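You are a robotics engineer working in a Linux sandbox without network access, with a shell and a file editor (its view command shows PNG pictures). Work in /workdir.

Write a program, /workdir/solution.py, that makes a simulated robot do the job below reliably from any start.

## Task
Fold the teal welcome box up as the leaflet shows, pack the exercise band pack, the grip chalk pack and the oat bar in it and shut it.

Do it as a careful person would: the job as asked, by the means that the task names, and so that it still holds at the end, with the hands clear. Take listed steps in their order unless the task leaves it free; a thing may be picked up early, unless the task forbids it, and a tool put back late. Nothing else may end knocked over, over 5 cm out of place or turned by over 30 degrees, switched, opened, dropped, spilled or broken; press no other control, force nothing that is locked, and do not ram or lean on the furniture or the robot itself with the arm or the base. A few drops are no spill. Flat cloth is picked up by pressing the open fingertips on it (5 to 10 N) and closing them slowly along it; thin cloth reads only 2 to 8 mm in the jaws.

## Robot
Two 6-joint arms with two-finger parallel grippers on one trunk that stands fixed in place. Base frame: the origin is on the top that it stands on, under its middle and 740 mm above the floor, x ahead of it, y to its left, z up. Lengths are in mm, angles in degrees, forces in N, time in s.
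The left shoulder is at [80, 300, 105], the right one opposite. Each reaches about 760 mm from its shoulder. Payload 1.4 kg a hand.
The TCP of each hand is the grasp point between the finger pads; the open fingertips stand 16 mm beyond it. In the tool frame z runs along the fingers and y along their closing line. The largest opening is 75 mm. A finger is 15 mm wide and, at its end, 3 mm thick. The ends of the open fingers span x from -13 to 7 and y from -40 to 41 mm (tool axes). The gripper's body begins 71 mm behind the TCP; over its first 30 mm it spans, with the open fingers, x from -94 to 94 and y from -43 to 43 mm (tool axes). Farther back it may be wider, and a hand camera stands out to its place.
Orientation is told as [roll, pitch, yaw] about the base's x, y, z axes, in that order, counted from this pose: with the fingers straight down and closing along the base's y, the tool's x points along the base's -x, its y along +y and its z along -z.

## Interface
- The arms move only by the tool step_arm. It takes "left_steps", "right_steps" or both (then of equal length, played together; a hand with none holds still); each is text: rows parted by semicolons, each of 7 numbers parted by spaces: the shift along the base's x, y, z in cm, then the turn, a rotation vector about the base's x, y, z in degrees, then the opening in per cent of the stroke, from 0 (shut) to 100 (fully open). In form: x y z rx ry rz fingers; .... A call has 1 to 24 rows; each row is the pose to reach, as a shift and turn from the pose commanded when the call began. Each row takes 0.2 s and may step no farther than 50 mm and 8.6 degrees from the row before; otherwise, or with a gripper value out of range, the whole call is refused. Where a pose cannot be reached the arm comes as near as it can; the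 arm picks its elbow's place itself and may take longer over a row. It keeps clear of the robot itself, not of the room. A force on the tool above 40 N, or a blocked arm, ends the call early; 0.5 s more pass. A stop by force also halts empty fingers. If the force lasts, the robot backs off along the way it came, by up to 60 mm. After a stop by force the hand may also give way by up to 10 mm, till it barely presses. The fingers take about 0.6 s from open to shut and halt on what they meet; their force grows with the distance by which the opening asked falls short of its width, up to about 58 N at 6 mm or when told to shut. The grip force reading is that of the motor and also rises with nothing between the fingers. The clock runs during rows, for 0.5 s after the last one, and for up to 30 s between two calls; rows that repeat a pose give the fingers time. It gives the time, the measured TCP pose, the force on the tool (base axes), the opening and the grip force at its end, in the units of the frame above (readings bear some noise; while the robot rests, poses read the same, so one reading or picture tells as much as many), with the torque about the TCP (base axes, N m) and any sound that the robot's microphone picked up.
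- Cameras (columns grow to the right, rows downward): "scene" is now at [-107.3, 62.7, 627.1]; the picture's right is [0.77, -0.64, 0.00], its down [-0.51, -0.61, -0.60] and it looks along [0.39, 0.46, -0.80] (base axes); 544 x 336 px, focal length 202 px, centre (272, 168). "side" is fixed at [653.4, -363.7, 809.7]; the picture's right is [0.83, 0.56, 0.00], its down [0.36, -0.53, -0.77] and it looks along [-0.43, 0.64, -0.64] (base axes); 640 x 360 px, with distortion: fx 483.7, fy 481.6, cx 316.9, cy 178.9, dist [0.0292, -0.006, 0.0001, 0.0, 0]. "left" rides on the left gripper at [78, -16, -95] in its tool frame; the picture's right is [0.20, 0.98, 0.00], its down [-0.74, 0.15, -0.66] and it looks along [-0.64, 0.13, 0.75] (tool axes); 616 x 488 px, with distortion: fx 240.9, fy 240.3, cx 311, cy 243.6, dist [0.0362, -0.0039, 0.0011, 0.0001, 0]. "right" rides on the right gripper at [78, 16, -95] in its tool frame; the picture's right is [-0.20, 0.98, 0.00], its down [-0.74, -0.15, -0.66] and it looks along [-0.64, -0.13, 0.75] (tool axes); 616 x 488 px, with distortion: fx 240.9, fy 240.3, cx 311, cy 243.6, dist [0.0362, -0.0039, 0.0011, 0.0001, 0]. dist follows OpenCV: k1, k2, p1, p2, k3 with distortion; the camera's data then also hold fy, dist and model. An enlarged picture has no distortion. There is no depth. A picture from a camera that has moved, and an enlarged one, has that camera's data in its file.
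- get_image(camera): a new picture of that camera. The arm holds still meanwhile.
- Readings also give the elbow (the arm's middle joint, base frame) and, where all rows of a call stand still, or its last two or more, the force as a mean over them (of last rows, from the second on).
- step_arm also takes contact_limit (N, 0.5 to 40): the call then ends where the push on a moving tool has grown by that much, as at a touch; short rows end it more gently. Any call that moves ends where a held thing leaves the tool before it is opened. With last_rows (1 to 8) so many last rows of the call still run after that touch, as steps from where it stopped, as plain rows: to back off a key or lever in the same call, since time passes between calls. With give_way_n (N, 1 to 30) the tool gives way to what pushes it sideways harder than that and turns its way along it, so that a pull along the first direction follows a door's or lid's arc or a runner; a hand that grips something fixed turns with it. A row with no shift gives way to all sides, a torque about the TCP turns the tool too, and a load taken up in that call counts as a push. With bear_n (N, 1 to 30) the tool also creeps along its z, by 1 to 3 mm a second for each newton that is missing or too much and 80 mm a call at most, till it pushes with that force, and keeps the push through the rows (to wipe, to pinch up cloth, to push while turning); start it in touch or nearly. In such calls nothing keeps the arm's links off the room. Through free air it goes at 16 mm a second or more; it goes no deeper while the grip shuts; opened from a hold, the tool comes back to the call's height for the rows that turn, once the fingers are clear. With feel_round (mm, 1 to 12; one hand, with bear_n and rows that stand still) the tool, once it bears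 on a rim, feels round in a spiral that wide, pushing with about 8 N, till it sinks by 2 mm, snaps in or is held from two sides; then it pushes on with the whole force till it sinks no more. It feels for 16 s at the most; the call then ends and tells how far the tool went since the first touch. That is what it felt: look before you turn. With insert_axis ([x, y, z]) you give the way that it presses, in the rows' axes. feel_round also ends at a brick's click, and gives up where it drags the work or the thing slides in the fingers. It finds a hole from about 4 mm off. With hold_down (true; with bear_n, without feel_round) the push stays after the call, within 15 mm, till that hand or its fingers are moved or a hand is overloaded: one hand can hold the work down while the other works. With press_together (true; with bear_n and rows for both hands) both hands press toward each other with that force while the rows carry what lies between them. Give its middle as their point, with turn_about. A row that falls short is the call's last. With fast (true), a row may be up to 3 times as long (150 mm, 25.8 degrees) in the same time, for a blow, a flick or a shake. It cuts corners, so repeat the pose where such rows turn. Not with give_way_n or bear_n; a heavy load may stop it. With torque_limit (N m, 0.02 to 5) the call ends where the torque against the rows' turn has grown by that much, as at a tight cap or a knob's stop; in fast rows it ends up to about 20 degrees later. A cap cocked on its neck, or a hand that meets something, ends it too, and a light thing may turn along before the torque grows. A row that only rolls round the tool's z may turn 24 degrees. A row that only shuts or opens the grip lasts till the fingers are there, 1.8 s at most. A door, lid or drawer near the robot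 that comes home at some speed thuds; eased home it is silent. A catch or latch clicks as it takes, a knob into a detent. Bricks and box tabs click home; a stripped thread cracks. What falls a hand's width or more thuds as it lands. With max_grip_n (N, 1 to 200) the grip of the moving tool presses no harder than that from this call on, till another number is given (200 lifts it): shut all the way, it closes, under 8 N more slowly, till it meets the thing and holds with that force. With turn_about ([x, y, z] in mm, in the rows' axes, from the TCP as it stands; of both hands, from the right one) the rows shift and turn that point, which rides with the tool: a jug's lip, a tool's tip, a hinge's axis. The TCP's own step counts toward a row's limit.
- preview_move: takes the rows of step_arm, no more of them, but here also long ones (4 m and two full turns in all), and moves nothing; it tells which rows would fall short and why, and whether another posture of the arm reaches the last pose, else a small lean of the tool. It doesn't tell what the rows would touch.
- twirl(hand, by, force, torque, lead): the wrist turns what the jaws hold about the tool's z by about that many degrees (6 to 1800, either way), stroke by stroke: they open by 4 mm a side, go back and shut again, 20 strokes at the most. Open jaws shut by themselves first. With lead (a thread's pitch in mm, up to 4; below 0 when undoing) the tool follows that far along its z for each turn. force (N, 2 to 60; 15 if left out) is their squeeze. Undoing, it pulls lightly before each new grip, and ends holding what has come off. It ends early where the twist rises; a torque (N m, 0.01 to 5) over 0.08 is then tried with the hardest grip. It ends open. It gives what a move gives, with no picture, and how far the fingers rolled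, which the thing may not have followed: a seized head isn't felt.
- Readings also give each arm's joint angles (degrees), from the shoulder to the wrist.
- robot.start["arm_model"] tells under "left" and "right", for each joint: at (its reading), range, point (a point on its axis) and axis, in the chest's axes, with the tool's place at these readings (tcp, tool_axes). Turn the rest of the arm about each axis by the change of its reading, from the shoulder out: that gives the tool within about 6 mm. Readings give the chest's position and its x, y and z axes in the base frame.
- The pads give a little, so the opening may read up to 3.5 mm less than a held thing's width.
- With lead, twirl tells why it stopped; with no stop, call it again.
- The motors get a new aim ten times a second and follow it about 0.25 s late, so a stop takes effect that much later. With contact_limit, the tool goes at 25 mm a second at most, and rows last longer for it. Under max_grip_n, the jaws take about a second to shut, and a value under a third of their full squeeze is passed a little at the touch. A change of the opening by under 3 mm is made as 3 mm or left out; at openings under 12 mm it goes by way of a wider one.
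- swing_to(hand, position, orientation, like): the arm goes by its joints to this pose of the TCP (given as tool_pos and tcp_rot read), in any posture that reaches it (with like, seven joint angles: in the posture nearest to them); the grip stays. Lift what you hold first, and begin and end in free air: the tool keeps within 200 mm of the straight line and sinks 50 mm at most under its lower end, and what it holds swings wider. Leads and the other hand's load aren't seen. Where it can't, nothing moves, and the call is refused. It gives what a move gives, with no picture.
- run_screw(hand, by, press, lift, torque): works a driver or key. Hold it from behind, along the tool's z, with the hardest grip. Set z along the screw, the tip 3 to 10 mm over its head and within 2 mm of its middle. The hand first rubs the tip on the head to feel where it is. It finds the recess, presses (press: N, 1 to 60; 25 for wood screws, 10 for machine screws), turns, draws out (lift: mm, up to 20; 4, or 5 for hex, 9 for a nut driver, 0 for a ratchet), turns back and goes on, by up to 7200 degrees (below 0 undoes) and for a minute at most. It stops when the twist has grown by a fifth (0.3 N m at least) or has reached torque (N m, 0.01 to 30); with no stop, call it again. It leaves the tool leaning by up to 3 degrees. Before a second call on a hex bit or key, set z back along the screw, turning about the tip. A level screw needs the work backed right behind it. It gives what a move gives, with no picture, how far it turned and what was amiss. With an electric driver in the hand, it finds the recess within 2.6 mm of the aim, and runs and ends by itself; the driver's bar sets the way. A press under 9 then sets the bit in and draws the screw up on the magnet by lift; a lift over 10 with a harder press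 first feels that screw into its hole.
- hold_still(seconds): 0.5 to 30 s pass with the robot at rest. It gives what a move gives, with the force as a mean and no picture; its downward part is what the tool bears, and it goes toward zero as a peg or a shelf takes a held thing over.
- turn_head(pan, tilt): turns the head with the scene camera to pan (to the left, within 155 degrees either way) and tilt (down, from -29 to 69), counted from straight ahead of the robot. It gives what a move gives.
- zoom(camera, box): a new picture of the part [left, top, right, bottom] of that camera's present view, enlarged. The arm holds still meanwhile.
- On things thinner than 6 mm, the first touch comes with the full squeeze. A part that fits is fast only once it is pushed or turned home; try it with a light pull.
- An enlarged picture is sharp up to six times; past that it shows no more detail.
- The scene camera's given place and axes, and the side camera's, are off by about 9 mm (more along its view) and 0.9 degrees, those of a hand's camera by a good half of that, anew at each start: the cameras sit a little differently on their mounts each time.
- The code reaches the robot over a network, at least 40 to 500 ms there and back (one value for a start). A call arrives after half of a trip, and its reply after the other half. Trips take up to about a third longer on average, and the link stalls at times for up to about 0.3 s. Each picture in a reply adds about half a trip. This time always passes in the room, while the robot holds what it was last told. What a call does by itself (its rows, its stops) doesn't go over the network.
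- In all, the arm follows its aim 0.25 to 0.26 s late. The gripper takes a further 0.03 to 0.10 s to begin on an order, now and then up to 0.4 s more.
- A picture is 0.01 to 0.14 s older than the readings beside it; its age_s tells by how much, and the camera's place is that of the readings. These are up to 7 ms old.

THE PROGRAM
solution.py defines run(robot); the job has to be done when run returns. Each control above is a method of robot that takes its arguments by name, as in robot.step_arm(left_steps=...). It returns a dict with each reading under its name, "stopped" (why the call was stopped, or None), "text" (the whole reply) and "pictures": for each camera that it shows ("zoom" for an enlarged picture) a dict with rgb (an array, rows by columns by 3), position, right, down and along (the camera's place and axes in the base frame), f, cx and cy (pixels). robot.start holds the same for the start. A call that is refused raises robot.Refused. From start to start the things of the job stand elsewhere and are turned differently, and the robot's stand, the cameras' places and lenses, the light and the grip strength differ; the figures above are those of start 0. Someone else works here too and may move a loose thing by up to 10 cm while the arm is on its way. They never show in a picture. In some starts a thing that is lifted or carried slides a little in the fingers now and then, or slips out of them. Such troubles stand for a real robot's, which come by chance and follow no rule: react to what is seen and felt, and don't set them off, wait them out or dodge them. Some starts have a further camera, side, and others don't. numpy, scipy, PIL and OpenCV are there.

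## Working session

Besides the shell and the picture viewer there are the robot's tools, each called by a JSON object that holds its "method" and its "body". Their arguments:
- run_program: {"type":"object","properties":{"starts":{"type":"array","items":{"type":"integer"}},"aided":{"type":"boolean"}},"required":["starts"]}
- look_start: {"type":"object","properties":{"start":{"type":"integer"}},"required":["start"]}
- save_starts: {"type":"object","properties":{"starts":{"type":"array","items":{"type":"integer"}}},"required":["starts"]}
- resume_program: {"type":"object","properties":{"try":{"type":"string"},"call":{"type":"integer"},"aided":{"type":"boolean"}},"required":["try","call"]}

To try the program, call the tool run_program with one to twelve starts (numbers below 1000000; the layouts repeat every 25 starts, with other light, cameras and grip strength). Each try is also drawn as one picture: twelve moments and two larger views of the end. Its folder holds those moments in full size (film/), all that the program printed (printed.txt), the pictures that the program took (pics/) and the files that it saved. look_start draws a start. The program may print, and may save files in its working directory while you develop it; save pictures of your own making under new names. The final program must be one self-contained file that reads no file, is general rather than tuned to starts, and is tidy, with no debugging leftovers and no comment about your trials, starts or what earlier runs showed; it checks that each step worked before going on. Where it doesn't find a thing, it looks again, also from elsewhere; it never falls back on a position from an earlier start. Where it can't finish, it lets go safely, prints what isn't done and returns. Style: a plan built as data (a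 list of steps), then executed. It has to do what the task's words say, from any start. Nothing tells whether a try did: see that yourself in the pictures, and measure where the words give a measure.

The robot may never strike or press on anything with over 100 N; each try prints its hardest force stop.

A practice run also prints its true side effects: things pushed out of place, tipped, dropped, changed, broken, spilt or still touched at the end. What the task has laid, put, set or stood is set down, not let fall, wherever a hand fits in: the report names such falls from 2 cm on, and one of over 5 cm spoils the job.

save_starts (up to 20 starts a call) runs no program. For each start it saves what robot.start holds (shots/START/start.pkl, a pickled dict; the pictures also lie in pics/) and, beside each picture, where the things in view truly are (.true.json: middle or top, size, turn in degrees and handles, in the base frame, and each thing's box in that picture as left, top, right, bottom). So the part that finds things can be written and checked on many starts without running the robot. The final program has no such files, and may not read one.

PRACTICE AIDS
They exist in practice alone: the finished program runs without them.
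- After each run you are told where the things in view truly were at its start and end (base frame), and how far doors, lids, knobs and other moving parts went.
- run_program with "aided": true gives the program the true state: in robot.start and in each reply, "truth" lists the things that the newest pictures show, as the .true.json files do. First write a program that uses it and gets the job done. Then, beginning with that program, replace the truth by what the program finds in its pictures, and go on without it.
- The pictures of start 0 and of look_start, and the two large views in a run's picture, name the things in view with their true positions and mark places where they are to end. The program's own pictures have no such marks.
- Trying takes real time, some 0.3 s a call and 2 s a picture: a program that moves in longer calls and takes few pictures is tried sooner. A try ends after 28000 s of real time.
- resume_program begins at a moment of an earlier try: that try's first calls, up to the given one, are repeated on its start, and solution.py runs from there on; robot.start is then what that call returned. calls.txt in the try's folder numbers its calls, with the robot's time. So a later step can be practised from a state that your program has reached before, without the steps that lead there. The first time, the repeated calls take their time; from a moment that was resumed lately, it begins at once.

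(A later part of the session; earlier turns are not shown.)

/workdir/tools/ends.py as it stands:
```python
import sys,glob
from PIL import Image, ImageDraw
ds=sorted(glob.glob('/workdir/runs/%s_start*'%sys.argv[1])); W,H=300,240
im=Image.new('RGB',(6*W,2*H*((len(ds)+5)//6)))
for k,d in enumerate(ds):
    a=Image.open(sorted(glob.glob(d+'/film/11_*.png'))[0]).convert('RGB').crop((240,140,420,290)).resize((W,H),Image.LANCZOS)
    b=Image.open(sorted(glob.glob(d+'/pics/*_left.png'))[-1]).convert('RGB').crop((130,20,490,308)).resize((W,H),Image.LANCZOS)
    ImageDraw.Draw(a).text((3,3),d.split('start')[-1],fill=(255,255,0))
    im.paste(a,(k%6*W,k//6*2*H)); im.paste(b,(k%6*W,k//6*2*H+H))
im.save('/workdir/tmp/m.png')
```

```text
truly, at the end (base frame, mm): teal welcome box middle [241.0, -5.0, 2.0], turned -91.0 degrees; exercise band pack middle [243.0, 2.0, 12.0], turned -90.0 degrees; teal welcome box inside top [245.0, -5.0, 3.0], turned -91.0 degrees; grip chalk pack middle [242.0, 6.0, 29.0], turned -91.0 degrees; oat bar middle [242.0, 1.0, 45.0], turned -91.0 degrees; teal welcome box right wall top middle [240.0, -90.0, 60.0], turned to 89.9 degrees (shut 90.0, open 0.0); teal welcome box right outer wall middle [240.0, -93.0, 31.0], turned to 89.5 degrees (shut 90.0, open 0.0); teal welcome box left wall top middle [242.0, 81.0, 60.0], turned to 87.7 degrees (shut 90.0, open 0.0); teal welcome box left outer wall middle [242.0, 84.0, 31.0], turned to 89.5 degrees (shut 90.0, open 0.0); teal welcome box right front ear middle [209.0, -89.0, 29.0], turned to 89.5 degrees (shut 90.0, open 0.0); teal welcome box right back ear middle [270.0, -90.0, 29.0], turned to 89.5 degrees (shut 90.0, open 0.0); teal welcome box left front ear middle [211.0, 81.0, 29.0],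 turned to 89.5 degrees (shut 90.0, open 0.0); teal welcome box right inner wall middle [240.0, -86.0, 31.0], turned to 89.4 degrees (shut 90.0, open 0.0); teal welcome box left back ear middle [272.0, 80.0, 29.0], turned to 89.5 degrees (shut 90.0, open 0.0); teal welcome box left inner wall middle [242.0, 77.0, 31.0], turned to 91.6 degrees (shut 90.0, open 0.0); teal welcome box right lid wing middle [241.0, -77.0, 37.0], turned to 103.2 degrees (shut 90.0, open 0.0)
truly, parts that move: teal welcome box right front ear turns from 90 (shut) to 0 (open) degrees: -0 at the start, -8.5 to 156.9 on the way, 89.5 at the end; teal welcome box front wall turns from 90 (shut) to 0 (open) degrees: 0 at the start, 0 to 140.5 on the way, 89.4 at the end; teal welcome box right outer wall turns from 90 (shut) to 0 (open) degrees: -0 at the start, -0 to 90.5 on the way, 89.5 at the end; teal welcome box right wall top turns from 90 (shut) to 0 (open) degrees: 0 at the start, 0 to 98.1 on the way, 89.9 at the end; teal welcome box right inner wall turns from 90 (shut) to 0 (open) degrees: 0 at the start, 0 to 107.4 on the way, 89.4 at the end; teal welcome box left front ear turns from 90 (shut) to 0 (open) degrees: -0 at the start, -8.5 to 154.5 on the way, 89.5 at the end; teal welcome box right back ear turns from 90 (shut) to 0 (open) degrees: 0 at the start, 0 to 156.5 on the way, 89.5 at the end; teal welcome box back wall turns from 90 (shut) to 0 (open) degrees: -0 at the start, -0.1 to 133.5 on the way, 91 at the end
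The box is folded, packed and shut.

start 94: the program ran to its end; ended at 1257 s after 562 calls; force stops 0; side effects: none; picture: runs/080_start94/film.png
truly, at the start (base frame, mm): teal welcome box middle [210.0, 212.0, 2.0], turned 116.0 degrees; exercise band pack middle [10.0, 587.0, 17.0], turned 85.0 degrees; teal welcome box inside top [206.0, 210.0, 3.0], turned 116.0 degrees; grip chalk pack middle [99.0, 573.0, 17.0], turned 81.0 degrees; oat bar middle [183.0, 560.0, 16.0], turned 78.0 degrees; teal welcome box front wall middle [284.0, 247.0, 2.0], turned to 0.0 degrees (shut 90.0, open 0.0); teal welcome box left front ear middle [330.0, 149.0, 2.0], turned to -0.0 degrees (shut 90.0, open 0.0); teal welcome box right front ear middle [236.0, 345.0, 2.0], turned to -0.0 degrees (shut 90.0, open 0.0); teal welcome box left outer wall middle [261.0, 106.0, 2.0], turned to -0.0 degrees (shut 90.0, open 0.0); teal welcome box right outer wall middle [159.0, 317.0, 2.0], turned to -0.0 degrees (shut 90.0, open 0.0); teal welcome box left wall top middle [275.0, 76.0, 2.0], turned to 0.0 degrees (shut 90.0, open 0.0); teal welcome box right wall top middle [145.0, 347.0, 2.0], turned to 0.0 degrees (shut 90.0, open 0.0); teal welcome box left inner wall middle [288.0, 48.0, 2.0], turned to 0.0 degrees (shut 90.0, open 0.0); teal welcome box right inner wall middle [131.0, 375.0, 2.0], turned to 0.0 degrees (shut 90.0, open 0.0); teal welcome box back wall middle [135.0, 176.0, 2.0], turned to -0.0 degrees (shut 90.0, open 0.0); teal welcome box left back ear middle [183.0, 78.0, 2.0], turned to 0.0 degrees (shut 90.0, open 0.0)
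truly, at the end (base frame, mm): teal welcome box middle [254.0, -6.0, 2.0], turned -89.0 degrees; exercise band pack middle [254.0, -1.0, 12.0], turned -89.0 degrees; teal welcome box inside top [258.0, -6.0, 3.0], turned -89.0 degrees; grip chalk pack middle [253.0, 0.0, 28.0], turned -88.0 degrees; oat bar middle [253.0, 4.0, 45.0], turned -88.0 degrees; teal welcome box right wall top middle [256.0, -91.0, 60.0], turned to 89.0 degrees (shut 90.0, open 0.0); teal welcome box right outer wall middle [256.0, -95.0, 31.0], turned to 89.5 degrees (shut 90.0, open 0.0); teal welcome box right front ear middle [225.0, -92.0, 29.0], turned to 89.6 degrees (shut 90.0, open 0.0); teal welcome box right inner wall middle [255.0, -88.0, 31.0], turned to 90.2 degrees (shut 90.0, open 0.0); teal welcome box right back ear middle [285.0, -91.0, 29.0], turned to 89.7 degrees (shut 90.0, open 0.0); teal welcome box left wall top middle [252.0, 79.0, 60.0], turned to 88.0 degrees (shut 90.0, open 0.0); teal welcome box left outer wall middle [252.0, 82.0, 31.0], turned to 89.5 degrees (shut 90.0, open 0.0); teal welcome box right lid wing middle [256.0, -79.0, 37.0], turned to 101.8 degrees (shut 90.0, open 0.0); teal welcome box left front ear middle [221.0, 78.0, 29.0], turned to 89.5 degrees (shut 90.0, open 0.0); teal welcome box left back ear middle [281.0, 79.0, 29.0], turned to 89.5 degrees (shut 90.0, open 0.0); teal welcome box left inner wall middle [252.0, 75.0, 31.0], turned to 91.3 degrees (shut 90.0, open 0.0)
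truly, parts that move: teal welcome box front wall turns from 90 (shut) to 0 (open) degrees: 0 at the start, 0 to 140.6 on the way, 89.2 at the end; teal welcome box left front ear turns from 90 (shut) to 0 (open) degrees: -0 at the start, -8.6 to 156.7 on the way, 89.5 at the end; teal welcome box right front ear turns from 90 (shut) to 0 (open) degrees: -0 at the start, -8.6 to 158.3 on the way, 89.6 at the end; teal welcome box left outer wall turns from 90 (shut) to 0 (open) degrees: -0 at the start, -0.5 to 90.7 on the way, 89.5 at the end; teal welcome box right outer wall turns from 90 (shut) to 0 (open) degrees: -0 at the start, -0 to 90.5 on the way, 89.5 at the end; teal welcome box left wall top turns from 90 (shut) to 0 (open) degrees: 0 at the start, -0.1 to 92.7 on the way, 88 at the end; teal welcome box right wall top turns from 90 (shut) to 0 (open) degrees: 0 at the start, 0 to 98.4 on the way, 89 at the end; teal welcome box left inner wall turns from 90 (shut) to 0 (open) degrees: 0 at the start, 0 to 109.5 on the way, 91.3 at the end
The box is folded, packed and shut.

start 95: the program ran to its end; ended at 1266 s after 565 calls; force stops 0; side effects: none; picture: runs/080_start95/film.png
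truly, at the start (base frame, mm): teal welcome box middle [200.0, 211.0, 2.0], turned 78.0 degrees; exercise band pack middle [36.0, 607.0, 17.0], turned 81.0 degrees; teal welcome box inside top [196.0, 211.0, 3.0], turned 78.0 degrees; grip chalk pack middle [123.0, 588.0, 17.0], turned 78.0 degrees; oat bar middle [206.0, 569.0, 16.0], turned 74.0 degrees; teal welcome box right front ear middle [303.0, 299.0, 2.0], turned to -0.0 degrees (shut 90.0, open 0.0); teal welcome box front wall middle [281.0, 193.0, 2.0], turned to 0.0 degrees (shut 90.0, open 0.0); teal welcome box right outer wall middle [225.0, 325.0, 2.0], turned to -0.0 degrees (shut 90.0, open 0.0); teal welcome box right wall top middle [232.0, 357.0, 2.0], turned to 0.0 degrees (shut 90.0, open 0.0); teal welcome box right inner wall middle [239.0, 388.0, 2.0], turned to 0.0 degrees (shut 90.0, open 0.0); teal welcome box left front ear middle [257.0, 87.0, 2.0], turned to -0.0 degrees (shut 90.0, open 0.0); teal welcome box right back ear middle [144.0, 334.0, 2.0], turned to 0.0 degrees (shut 90.0, open 0.0); teal welcome box back wall middle [119.0, 228.0, 2.0], turned to -0.0 degrees (shut 90.0, open 0.0); teal welcome box left outer wall middle [175.0, 96.0, 2.0], turned to -0.0 degrees (shut 90.0, open 0.0); teal welcome box left wall top middle [169.0, 64.0, 2.0], turned to 0.0 degrees (shut 90.0, open 0.0); teal welcome box right lid wing middle [60.0, 342.0, 2.0], turned to 0.0 degrees (shut 90.0, open 0.0)
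truly, at the end (base frame, mm): teal welcome box middle [246.0, -6.0, 2.0], turned -90.0 degrees; exercise band pack middle [247.0, -3.0, 12.0], turned -91.0 degrees; teal welcome box inside top [250.0, -6.0, 3.0], turned -90.0 degrees; grip chalk pack middle [245.0, 0.0, 28.0], turned -90.0 degrees; oat bar middle [248.0, 9.0, 45.0], turned -89.0 degrees; teal welcome box right wall top middle [246.0, -91.0, 60.0], turned to 88.7 degrees (shut 90.0, open 0.0); teal welcome box right outer wall middle [246.0, -94.0, 31.0], turned to 89.5 degrees (shut 90.0, open 0.0); teal welcome box right front ear middle [215.0, -91.0, 30.0], turned to 89.5 degrees (shut 90.0, open 0.0); teal welcome box left wall top middle [247.0, 79.0, 60.0], turned to 87.4 degrees (shut 90.0, open 0.0); teal welcome box right inner wall middle [246.0, -87.0, 31.0], turned to 90.6 degrees (shut 90.0, open 0.0); teal welcome box right back ear middle [275.0, -91.0, 29.0], turned to 89.5 degrees (shut 90.0, open 0.0); teal welcome box left outer wall middle [247.0, 83.0, 31.0], turned to 89.5 degrees (shut 90.0, open 0.0); teal welcome box left front ear middle [217.0, 80.0, 30.0], turned to 89.5 degrees (shut 90.0, open 0.0); teal welcome box right lid wing middle [247.0, -79.0, 36.0], turned to 100.3 degrees (shut 90.0, open 0.0); teal welcome box left inner wall middle [247.0, 76.0, 31.0], turned to 91.9 degrees (shut 90.0, open 0.0); teal welcome box left back ear middle [277.0, 79.0, 29.0], turned to 89.5 degrees (shut 90.0, open 0.0)
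truly, parts that move: teal welcome box right front ear turns from 90 (shut) to 0 (open) degrees: -0 at the start, -9.4 to 158.9 on the way, 89.5 at the end; teal welcome box front wall turns from 90 (shut) to 0 (open) degrees: 0 at the start, 0 to 140.9 on the way, 89.2 at the end; teal welcome box right outer wall turns from 90 (shut) to 0 (open) degrees: -0 at the start, -0 to 90.5 on the way, 89.5 at the end; teal welcome box right wall top turns from 90 (shut) to 0 (open) degrees: 0 at the start, 0 to 98.4 on the way, 88.7 at the end; teal welcome box right inner wall turns from 90 (shut) to 0 (open) degrees: 0 at the start, 0 to 107.4 on the way, 90.6 at the end; teal welcome box left front ear turns from 90 (shut) to 0 (open) degrees: -0 at the start, -9.4 to 156.4 on the way, 89.5 at the end; teal welcome box right back ear turns from 90 (shut) to 0 (open) degrees: 0 at the start, 0 to 157.3 on the way, 89.5 at the end; teal welcome box back wall turns from 90 (shut) to 0 (open) degrees: -0 at the start, -0.1 to 133.9 on the way, 91.2 at the end
The box is folded, packed and shut.

start 96: the program ran to its end; ended at 1457 s after 578 calls; force stops 0; side effects: none; picture: runs/080_start96/film.png
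truly, at the start (base frame, mm): teal welcome box middle [233.0, 217.0, 2.0], turned 74.0 degrees; exercise band pack middle [37.0, 510.0, 17.0], turned 103.0 degrees; teal welcome box inside top [229.0, 218.0, 3.0], turned 74.0 degrees; grip chalk pack middle [126.0, 525.0, 17.0], turned 99.0 degrees; oat bar middle [210.0, 538.0, 16.0], turned 96.0 degrees; teal welcome box right front ear middle [341.0, 299.0, 2.0], turned to -0.0 degrees (shut 90.0, open 0.0); teal welcome box front wall middle [313.0, 195.0, 2.0], turned to 0.0 degrees (shut 90.0, open 0.0); teal welcome box right outer wall middle [265.0, 330.0, 2.0], turned to -0.0 degrees (shut 90.0, open 0.0); teal welcome box right wall top middle [274.0, 361.0, 2.0], turned to 0.0 degrees (shut 90.0, open 0.0); teal welcome box right inner wall middle [283.0, 392.0, 2.0], turned to 0.0 degrees (shut 90.0, open 0.0); teal welcome box right back ear middle [184.0, 344.0, 2.0], turned to 0.0 degrees (shut 90.0, open 0.0); teal welcome box left front ear middle [282.0, 90.0, 2.0], turned to -0.0 degrees (shut 90.0, open 0.0); teal welcome box back wall middle [153.0, 240.0, 2.0], turned to -0.0 degrees (shut 90.0, open 0.0); teal welcome box left outer wall middle [201.0, 104.0, 2.0], turned to -0.0 degrees (shut 90.0, open 0.0); teal welcome box left wall top middle [192.0, 73.0, 2.0], turned to 0.0 degrees (shut 90.0, open 0.0); teal welcome box right lid wing middle [101.0, 357.0, 2.0], turned to 0.0 degrees (shut 90.0, open 0.0)
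truly, at the end (base frame, mm): teal welcome box middle [249.0, 4.0, 2.0], turned -89.0 degrees; exercise band pack middle [250.0, 9.0, 12.0], turned -89.0 degrees; teal welcome box inside top [253.0, 4.0, 3.0], turned -89.0 degrees; grip chalk pack middle [253.0, 6.0, 29.0], turned -88.0 degrees; oat bar middle [252.0, 7.0, 45.0], turned -89.0 degrees; welcome box board middle [131.0, 525.0, 4.0], turned 99.0 degrees; teal welcome box left wall top middle [248.0, 89.0, 60.0], turned to 86.5 degrees (shut 90.0, open 0.0); teal welcome box left outer wall middle [248.0, 92.0, 31.0], turned to 89.5 degrees (shut 90.0, open 0.0); teal welcome box right wall top middle [250.0, -81.0, 60.0], turned to 89.0 degrees (shut 90.0, open 0.0); teal welcome box right outer wall middle [250.0, -85.0, 31.0], turned to 89.5 degrees (shut 90.0, open 0.0); teal welcome box left front ear middle [217.0, 89.0, 29.0], turned to 89.5 degrees (shut 90.0, open 0.0); teal welcome box left back ear middle [278.0, 89.0, 29.0], turned to 89.5 degrees (shut 90.0, open 0.0); teal welcome box left inner wall middle [248.0, 85.0, 31.0], turned to 92.8 degrees (shut 90.0, open 0.0); teal welcome box right front ear middle [219.0, -82.0, 29.0], turned to 89.5 degrees (shut 90.0, open 0.0); teal welcome box right inner wall middle [250.0, -77.0, 31.0], turned to 90.3 degrees (shut 90.0, open 0.0); teal welcome box right back ear middle [280.0, -81.0, 29.0], turned to 89.5 degrees (shut 90.0, open 0.0)
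truly, parts that move: teal welcome box right front ear turns from 90 (shut) to 0 (open) degrees: -0 at the start, -7.8 to 156.6 on the way, 89.5 at the end; teal welcome box front wall turns from 90 (shut) to 0 (open) degrees: 0 at the start, 0 to 140.2 on the way, 89.4 at the end; teal welcome box right outer wall turns from 90 (shut) to 0 (open) degrees: -0 at the start, -0 to 90.6 on the way, 89.5 at the end; teal welcome box right wall top turns from 90 (shut) to 0 (open) degrees: 0 at the start, 0 to 99 on the way, 89 at the end; teal welcome box right inner wall turns from 90 (shut) to 0 (open) degrees: 0 at the start, 0 to 108.2 on the way, 90.3 at the end; teal welcome box right back ear turns from 90 (shut) to 0 (open) degrees: 0 at the start, 0 to 159.6 on the way, 89.5 at the end; teal welcome box left front ear turns from 90 (shut) to 0 (open) degrees: -0 at the start, -7.8 to 156.6 on the way, 89.5 at the end; teal welcome box back wall turns from 90 (shut) to 0 (open) degrees: -0 at the start, -0.1 to 133.5 on the way, 91 at the end
Could not pack the grip chalk pack: the grip chalk pack is not in the jaws.
The box is folded, packed and shut.

start 97: the program ran to its end; ended at 1271 s after 567 calls; force stops 0; side effects: none; picture: runs/080_start97/film.png
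truly, at the start (base frame, mm): teal welcome box middle [249.0, 231.0, 2.0], turned 77.0 degrees; exercise band pack middle [18.0, 621.0, 17.0], turned 74.0 degrees; teal welcome box inside top [245.0, 232.0, 3.0], turned 77.0 degrees; grip chalk pack middle [103.0, 591.0, 17.0], turned 71.0 degrees; oat bar middle [183.0, 563.0, 16.0], turned 67.0 degrees; teal welcome box right front ear middle [353.0, 319.0, 2.0], turned to -0.0 degrees (shut 90.0, open 0.0); teal welcome box front wall middle [329.0, 213.0, 2.0], turned to -0.0 degrees (shut 90.0, open 0.0); teal welcome box right outer wall middle [275.0, 346.0, 2.0], turned to -0.0 degrees (shut 90.0, open 0.0); teal welcome box right wall top middle [282.0, 377.0, 2.0], turned to 0.0 degrees (shut 90.0, open 0.0); teal welcome box right inner wall middle [290.0, 408.0, 2.0], turned to 0.0 degrees (shut 90.0, open 0.0); teal welcome box left front ear middle [304.0, 107.0, 2.0], turned to -0.0 degrees (shut 90.0, open 0.0); teal welcome box right back ear middle [194.0, 355.0, 2.0], turned to 0.0 degrees (shut 90.0, open 0.0); teal welcome box back wall middle [168.0, 250.0, 2.0], turned to -0.0 degrees (shut 90.0, open 0.0); teal welcome box left outer wall middle [222.0, 117.0, 2.0], turned to -0.0 degrees (shut 90.0, open 0.0); teal welcome box left wall top middle [215.0, 85.0, 2.0], turned to 0.0 degrees (shut 90.0, open 0.0); teal welcome box left back ear middle [145.0, 144.0, 2.0], turned to 0.0 degrees (shut 90.0, open 0.0)
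truly, at the end (base frame, mm): teal welcome box middle [247.0, -4.0, 2.0], turned -91.0 degrees; exercise band pack middle [246.0, 5.0, 12.0], turned -91.0 degrees; teal welcome box inside top [251.0, -4.0, 3.0], turned -91.0 degrees; grip chalk pack middle [247.0, 5.0, 29.0], turned -90.0 degrees; oat bar middle [246.0, 2.0, 45.0], turned -91.0 degrees; teal welcome box right wall top middle [246.0, -90.0, 60.0], turned to 89.0 degrees (shut 90.0, open 0.0); teal welcome box right outer wall middle [246.0, -93.0, 31.0], turned to 89.5 degrees (shut 90.0, open 0.0); teal welcome box right front ear middle [215.0, -89.0, 30.0], turned to 89.7 degrees (shut 90.0, open 0.0); teal welcome box right inner wall middle [246.0, -86.0, 31.0], turned to 90.3 degrees (shut 90.0, open 0.0); teal welcome box right back ear middle [275.0, -90.0, 29.0], turned to 89.9 degrees (shut 90.0, open 0.0); teal welcome box left wall top middle [247.0, 81.0, 60.0], turned to 88.3 degrees (shut 90.0, open 0.0); teal welcome box left outer wall middle [248.0, 84.0, 31.0], turned to 89.5 degrees (shut 90.0, open 0.0); teal welcome box left front ear middle [217.0, 81.0, 30.0], turned to 89.5 degrees (shut 90.0, open 0.0); teal welcome box right lid wing middle [246.0, -78.0, 36.0], turned to 99.9 degrees (shut 90.0, open 0.0); teal welcome box left inner wall middle [247.0, 77.0, 31.0], turned to 91.0 degrees (shut 90.0, open 0.0); teal welcome box left back ear middle [277.0, 80.0, 29.0], turned to 89.5 degrees (shut 90.0, open 0.0)
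truly, parts that move: teal welcome box right front ear turns from 90 (shut) to 0 (open) degrees: -0 at the start, -9.2 to 156.9 on the way, 89.7 at the end; teal welcome box front wall turns from 90 (shut) to 0 (open) degrees: -0 at the start, -0 to 140.8 on the way, 89.2 at the end; teal welcome box right outer wall turns from 90 (shut) to 0 (open) degrees: -0 at the start, -0 to 90.5 on the way, 89.5 at the end; teal welcome box right wall top turns from 90 (shut) to 0 (open) degrees: 0 at the start, 0 to 98.2 on the way, 89 at the end; teal welcome box right inner wall turns from 90 (shut) to 0 (open) degrees: 0 at the start, 0 to 105.4 on the way, 90.3 at the end; teal welcome box left front ear turns from 90 (shut) to 0 (open) degrees: -0 at the start, -9.2 to 155.2 on the way, 89.5 at the end; teal welcome box right back ear turns from 90 (shut) to 0 (open) degrees: 0 at the start, 0 to 160.5 on the way, 89.9 at the end; teal welcome box back wall turns from 90 (shut) to 0 (open) degrees: -0 at the start, -0.1 to 133 on the way, 91.2 at the end
The box is folded, packed and shut.

start 98: the program ran to its end; ended at 1427 s after 580 calls; force stops 0; side effects: none; picture: runs/080_start98/film.png
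truly, at the start (base frame, mm): teal welcome box middle [213.0, 221.0, 2.0], turned 84.0 degrees; exercise band pack middle [46.0, 562.0, 17.0], turned 98.0 degrees; teal welcome box inside top [209.0, 222.0, 3.0], turned 84.0 degrees; grip chalk pack middle [136.0, 569.0, 17.0], turned 95.0 degrees; oat bar middle [221.0, 575.0, 16.0], turned 91.0 degrees; teal welcome box right front ear middle [305.0, 321.0, 2.0], turned to -0.0 degrees (shut 90.0, open 0.0); teal welcome box front wall middle [295.0, 213.0, 2.0], turned to 0.0 degrees (shut 90.0, open 0.0); teal welcome box right outer wall middle [225.0, 338.0, 2.0], turned to -0.0 degrees (shut 90.0, open 0.0); teal welcome box right wall top middle [228.0, 370.0, 2.0], turned to 0.0 degrees (shut 90.0, open 0.0); teal welcome box right inner wall middle [231.0, 402.0, 2.0], turned to 0.0 degrees (shut 90.0, open 0.0); teal welcome box left front ear middle [283.0, 105.0, 2.0], turned to -0.0 degrees (shut 90.0, open 0.0); teal welcome box right back ear middle [143.0, 338.0, 2.0], turned to 0.0 degrees (shut 90.0, open 0.0); teal welcome box left outer wall middle [201.0, 104.0, 2.0], turned to -0.0 degrees (shut 90.0, open 0.0); teal welcome box back wall middle [130.0, 230.0, 2.0], turned to -0.0 degrees (shut 90.0, open 0.0); teal welcome box left wall top middle [197.0, 72.0, 2.0], turned to 0.0 degrees (shut 90.0, open 0.0); teal welcome box left inner wall middle [194.0, 41.0, 2.0], turned to 0.0 degrees (shut 90.0, open 0.0)
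truly, at the end (base frame, mm): teal welcome box middle [250.0, -1.0, 2.0], turned -89.0 degrees; exercise band pack middle [247.0, 12.0, 12.0], turned -89.0 degrees; teal welcome box inside top [254.0, -1.0, 3.0], turned -89.0 degrees; grip chalk pack middle [251.0, 5.0, 29.0], turned -88.0 degrees; oat bar middle [251.0, 4.0, 45.0], turned -89.0 degrees; teal welcome box right wall top middle [251.0, -86.0, 60.0], turned to 89.6 degrees (shut 90.0, open 0.0); teal welcome box right outer wall middle [251.0, -90.0, 31.0], turned to 89.5 degrees (shut 90.0, open 0.0); teal welcome box left wall top middle [249.0, 84.0, 60.0], turned to 88.3 degrees (shut 90.0, open 0.0); teal welcome box left outer wall middle [249.0, 87.0, 31.0], turned to 89.5 degrees (shut 90.0, open 0.0); teal welcome box right front ear middle [221.0, -87.0, 29.0], turned to 89.5 degrees (shut 90.0, open 0.0); teal welcome box right back ear middle [281.0, -86.0, 29.0], turned to 89.5 degrees (shut 90.0, open 0.0); teal welcome box right inner wall middle [251.0, -82.0, 31.0], turned to 89.7 degrees (shut 90.0, open 0.0); teal welcome box left back ear middle [278.0, 84.0, 29.0], turned to 89.5 degrees (shut 90.0, open 0.0); teal welcome box left front ear middle [218.0, 84.0, 29.0], turned to 89.5 degrees (shut 90.0, open 0.0); teal welcome box left inner wall middle [249.0, 80.0, 31.0], turned to 91.0 degrees (shut 90.0, open 0.0); teal welcome box right lid wing middle [252.0, -74.0, 36.0], turned to 100.9 degrees (shut 90.0, open 0.0)
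truly, parts that move: teal welcome box right front ear turns from 90 (shut) to 0 (open) degrees: -0 at the start, -9 to 157.3 on the way, 89.5 at the end; teal welcome box front wall turns from 90 (shut) to 0 (open) degrees: 0 at the start, 0 to 140.7 on the way, 89.3 at the end; teal welcome box right outer wall turns from 90 (shut) to 0 (open) degrees: -0 at the start, -0 to 90.5 on the way, 89.5 at the end; teal welcome box right wall top turns from 90 (shut) to 0 (open) degrees: 0 at the start, 0 to 98.3 on the way, 89.6 at the end; teal welcome box right inner wall turns from 90 (shut) to 0 (open) degrees: 0 at the start, 0 to 108.4 on the way, 89.7 at the end; teal welcome box left front ear turns from 90 (shut) to 0 (open) degrees: -0 at the start, -9 to 155.5 on the way, 89.5 at the end; teal welcome box right back ear turns from 90 (shut) to 0 (open) degrees: 0 at the start, 0 to 157.5 on the way, 89.5 at the end; teal welcome box left outer wall turns from 90 (shut) to 0 (open) degrees: -0 at the start, -0.4 to 90.6 on the way, 89.5 at the end
Could not pack the grip chalk pack: the grip chalk pack is not in the jaws.
The box is folded, packed and shut.

start 99: the program ran to its end; ended at 1230 s after 552 calls; force stops 0; side effects: none; picture: runs/080_start99/film.png
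truly, at the start (base frame, mm): teal welcome box middle [213.0, 224.0, 2.0], turned 107.0 degrees; exercise band pack middle [8.0, 506.0, 17.0], turned 107.0 degrees; teal welcome box inside top [209.0, 223.0, 3.0], turned 107.0 degrees; grip chalk pack middle [96.0, 527.0, 17.0], turned 103.0 degrees; oat bar middle [178.0, 546.0, 16.0], turned 100.0 degrees; teal welcome box front wall middle [292.0, 247.0, 2.0], turned to 0.0 degrees (shut 90.0, open 0.0); teal welcome box right front ear middle [260.0, 351.0, 2.0], turned to -0.0 degrees (shut 90.0, open 0.0); teal welcome box left front ear middle [322.0, 143.0, 2.0], turned to -0.0 degrees (shut 90.0, open 0.0); teal welcome box right outer wall middle [179.0, 336.0, 2.0], turned to -0.0 degrees (shut 90.0, open 0.0); teal welcome box left outer wall middle [246.0, 111.0, 2.0], turned to -0.0 degrees (shut 90.0, open 0.0); teal welcome box right wall top middle [170.0, 367.0, 2.0], turned to 0.0 degrees (shut 90.0, open 0.0); teal welcome box left wall top middle [255.0, 80.0, 2.0], turned to 0.0 degrees (shut 90.0, open 0.0); teal welcome box right inner wall middle [161.0, 398.0, 2.0], turned to 0.0 degrees (shut 90.0, open 0.0); teal welcome box left inner wall middle [264.0, 50.0, 2.0], turned to 0.0 degrees (shut 90.0, open 0.0); teal welcome box back wall middle [133.0, 200.0, 2.0], turned to -0.0 degrees (shut 90.0, open 0.0); teal welcome box right back ear middle [104.0, 305.0, 2.0], turned to 0.0 degrees (shut 90.0, open 0.0)
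truly, at the end (base frame, mm): teal welcome box middle [246.0, -3.0, 2.0], turned -91.0 degrees; exercise band pack middle [248.0, 0.0, 12.0], turned -89.0 degrees; teal welcome box inside top [250.0, -3.0, 3.0], turned -91.0 degrees; grip chalk pack middle [249.0, 5.0, 29.0], turned -91.0 degrees; oat bar middle [249.0, 2.0, 45.0], turned -91.0 degrees; welcome box board middle [100.0, 528.0, 4.0], turned 103.0 degrees; teal welcome box right wall top middle [245.0, -88.0, 60.0], turned to 89.5 degrees (shut 90.0, open 0.0); teal welcome box left wall top middle [247.0, 83.0, 60.0], turned to 87.1 degrees (shut 90.0, open 0.0); teal welcome box right outer wall middle [245.0, -91.0, 31.0], turned to 89.5 degrees (shut 90.0, open 0.0); teal welcome box left outer wall middle [247.0, 86.0, 31.0], turned to 89.5 degrees (shut 90.0, open 0.0); teal welcome box right front ear middle [214.0, -87.0, 29.0], turned to 89.9 degrees (shut 90.0, open 0.0); teal welcome box left front ear middle [217.0, 83.0, 29.0], turned to 89.5 degrees (shut 90.0, open 0.0); teal welcome box right inner wall middle [245.0, -84.0, 31.0], turned to 89.8 degrees (shut 90.0, open 0.0); teal welcome box right back ear middle [275.0, -88.0, 29.0], turned to 90.0 degrees (shut 90.0, open 0.0); teal welcome box left inner wall middle [247.0, 79.0, 31.0], turned to 92.2 degrees (shut 90.0, open 0.0); teal welcome box left back ear middle [277.0, 82.0, 29.0], turned to 89.5 degrees (shut 90.0, open 0.0)
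truly, parts that move: teal welcome box front wall turns from 90 (shut) to 0 (open) degrees: 0 at the start, 0 to 140.6 on the way, 89.4 at the end; teal welcome box right front ear turns from 90 (shut) to 0 (open) degrees: -0 at the start, -8.7 to 157.1 on the way, 89.9 at the end; teal welcome box left front ear turns from 90 (shut) to 0 (open) degrees: -0 at the start, -8.7 to 158.3 on the way, 89.5 at the end; teal welcome box right outer wall turns from 90 (shut) to 0 (open) degrees: -0 at the start, -0 to 90.5 on the way, 89.5 at the end; teal welcome box left outer wall turns from 90 (shut) to 0 (open) degrees: -0 at the start, -0.5 to 90.6 on the way, 89.5 at the end; teal welcome box right wall top turns from 90 (shut) to 0 (open) degrees: 0 at the start, 0 to 99 on the way, 89.5 at the end; teal welcome box left wall top turns from 90 (shut) to 0 (open) degrees: 0 at the start, 0 to 92.8 on the way, 87.1 at the end; teal welcome box right inner wall turns from 90 (shut) to 0 (open) degrees: 0 at the start, 0 to 105.7 on the way, 89.8 at the end
The box is folded, packed and shut.
```

```bash
cd /workdir && python3 tools/ends.py 080
```

```text
(no output)
```

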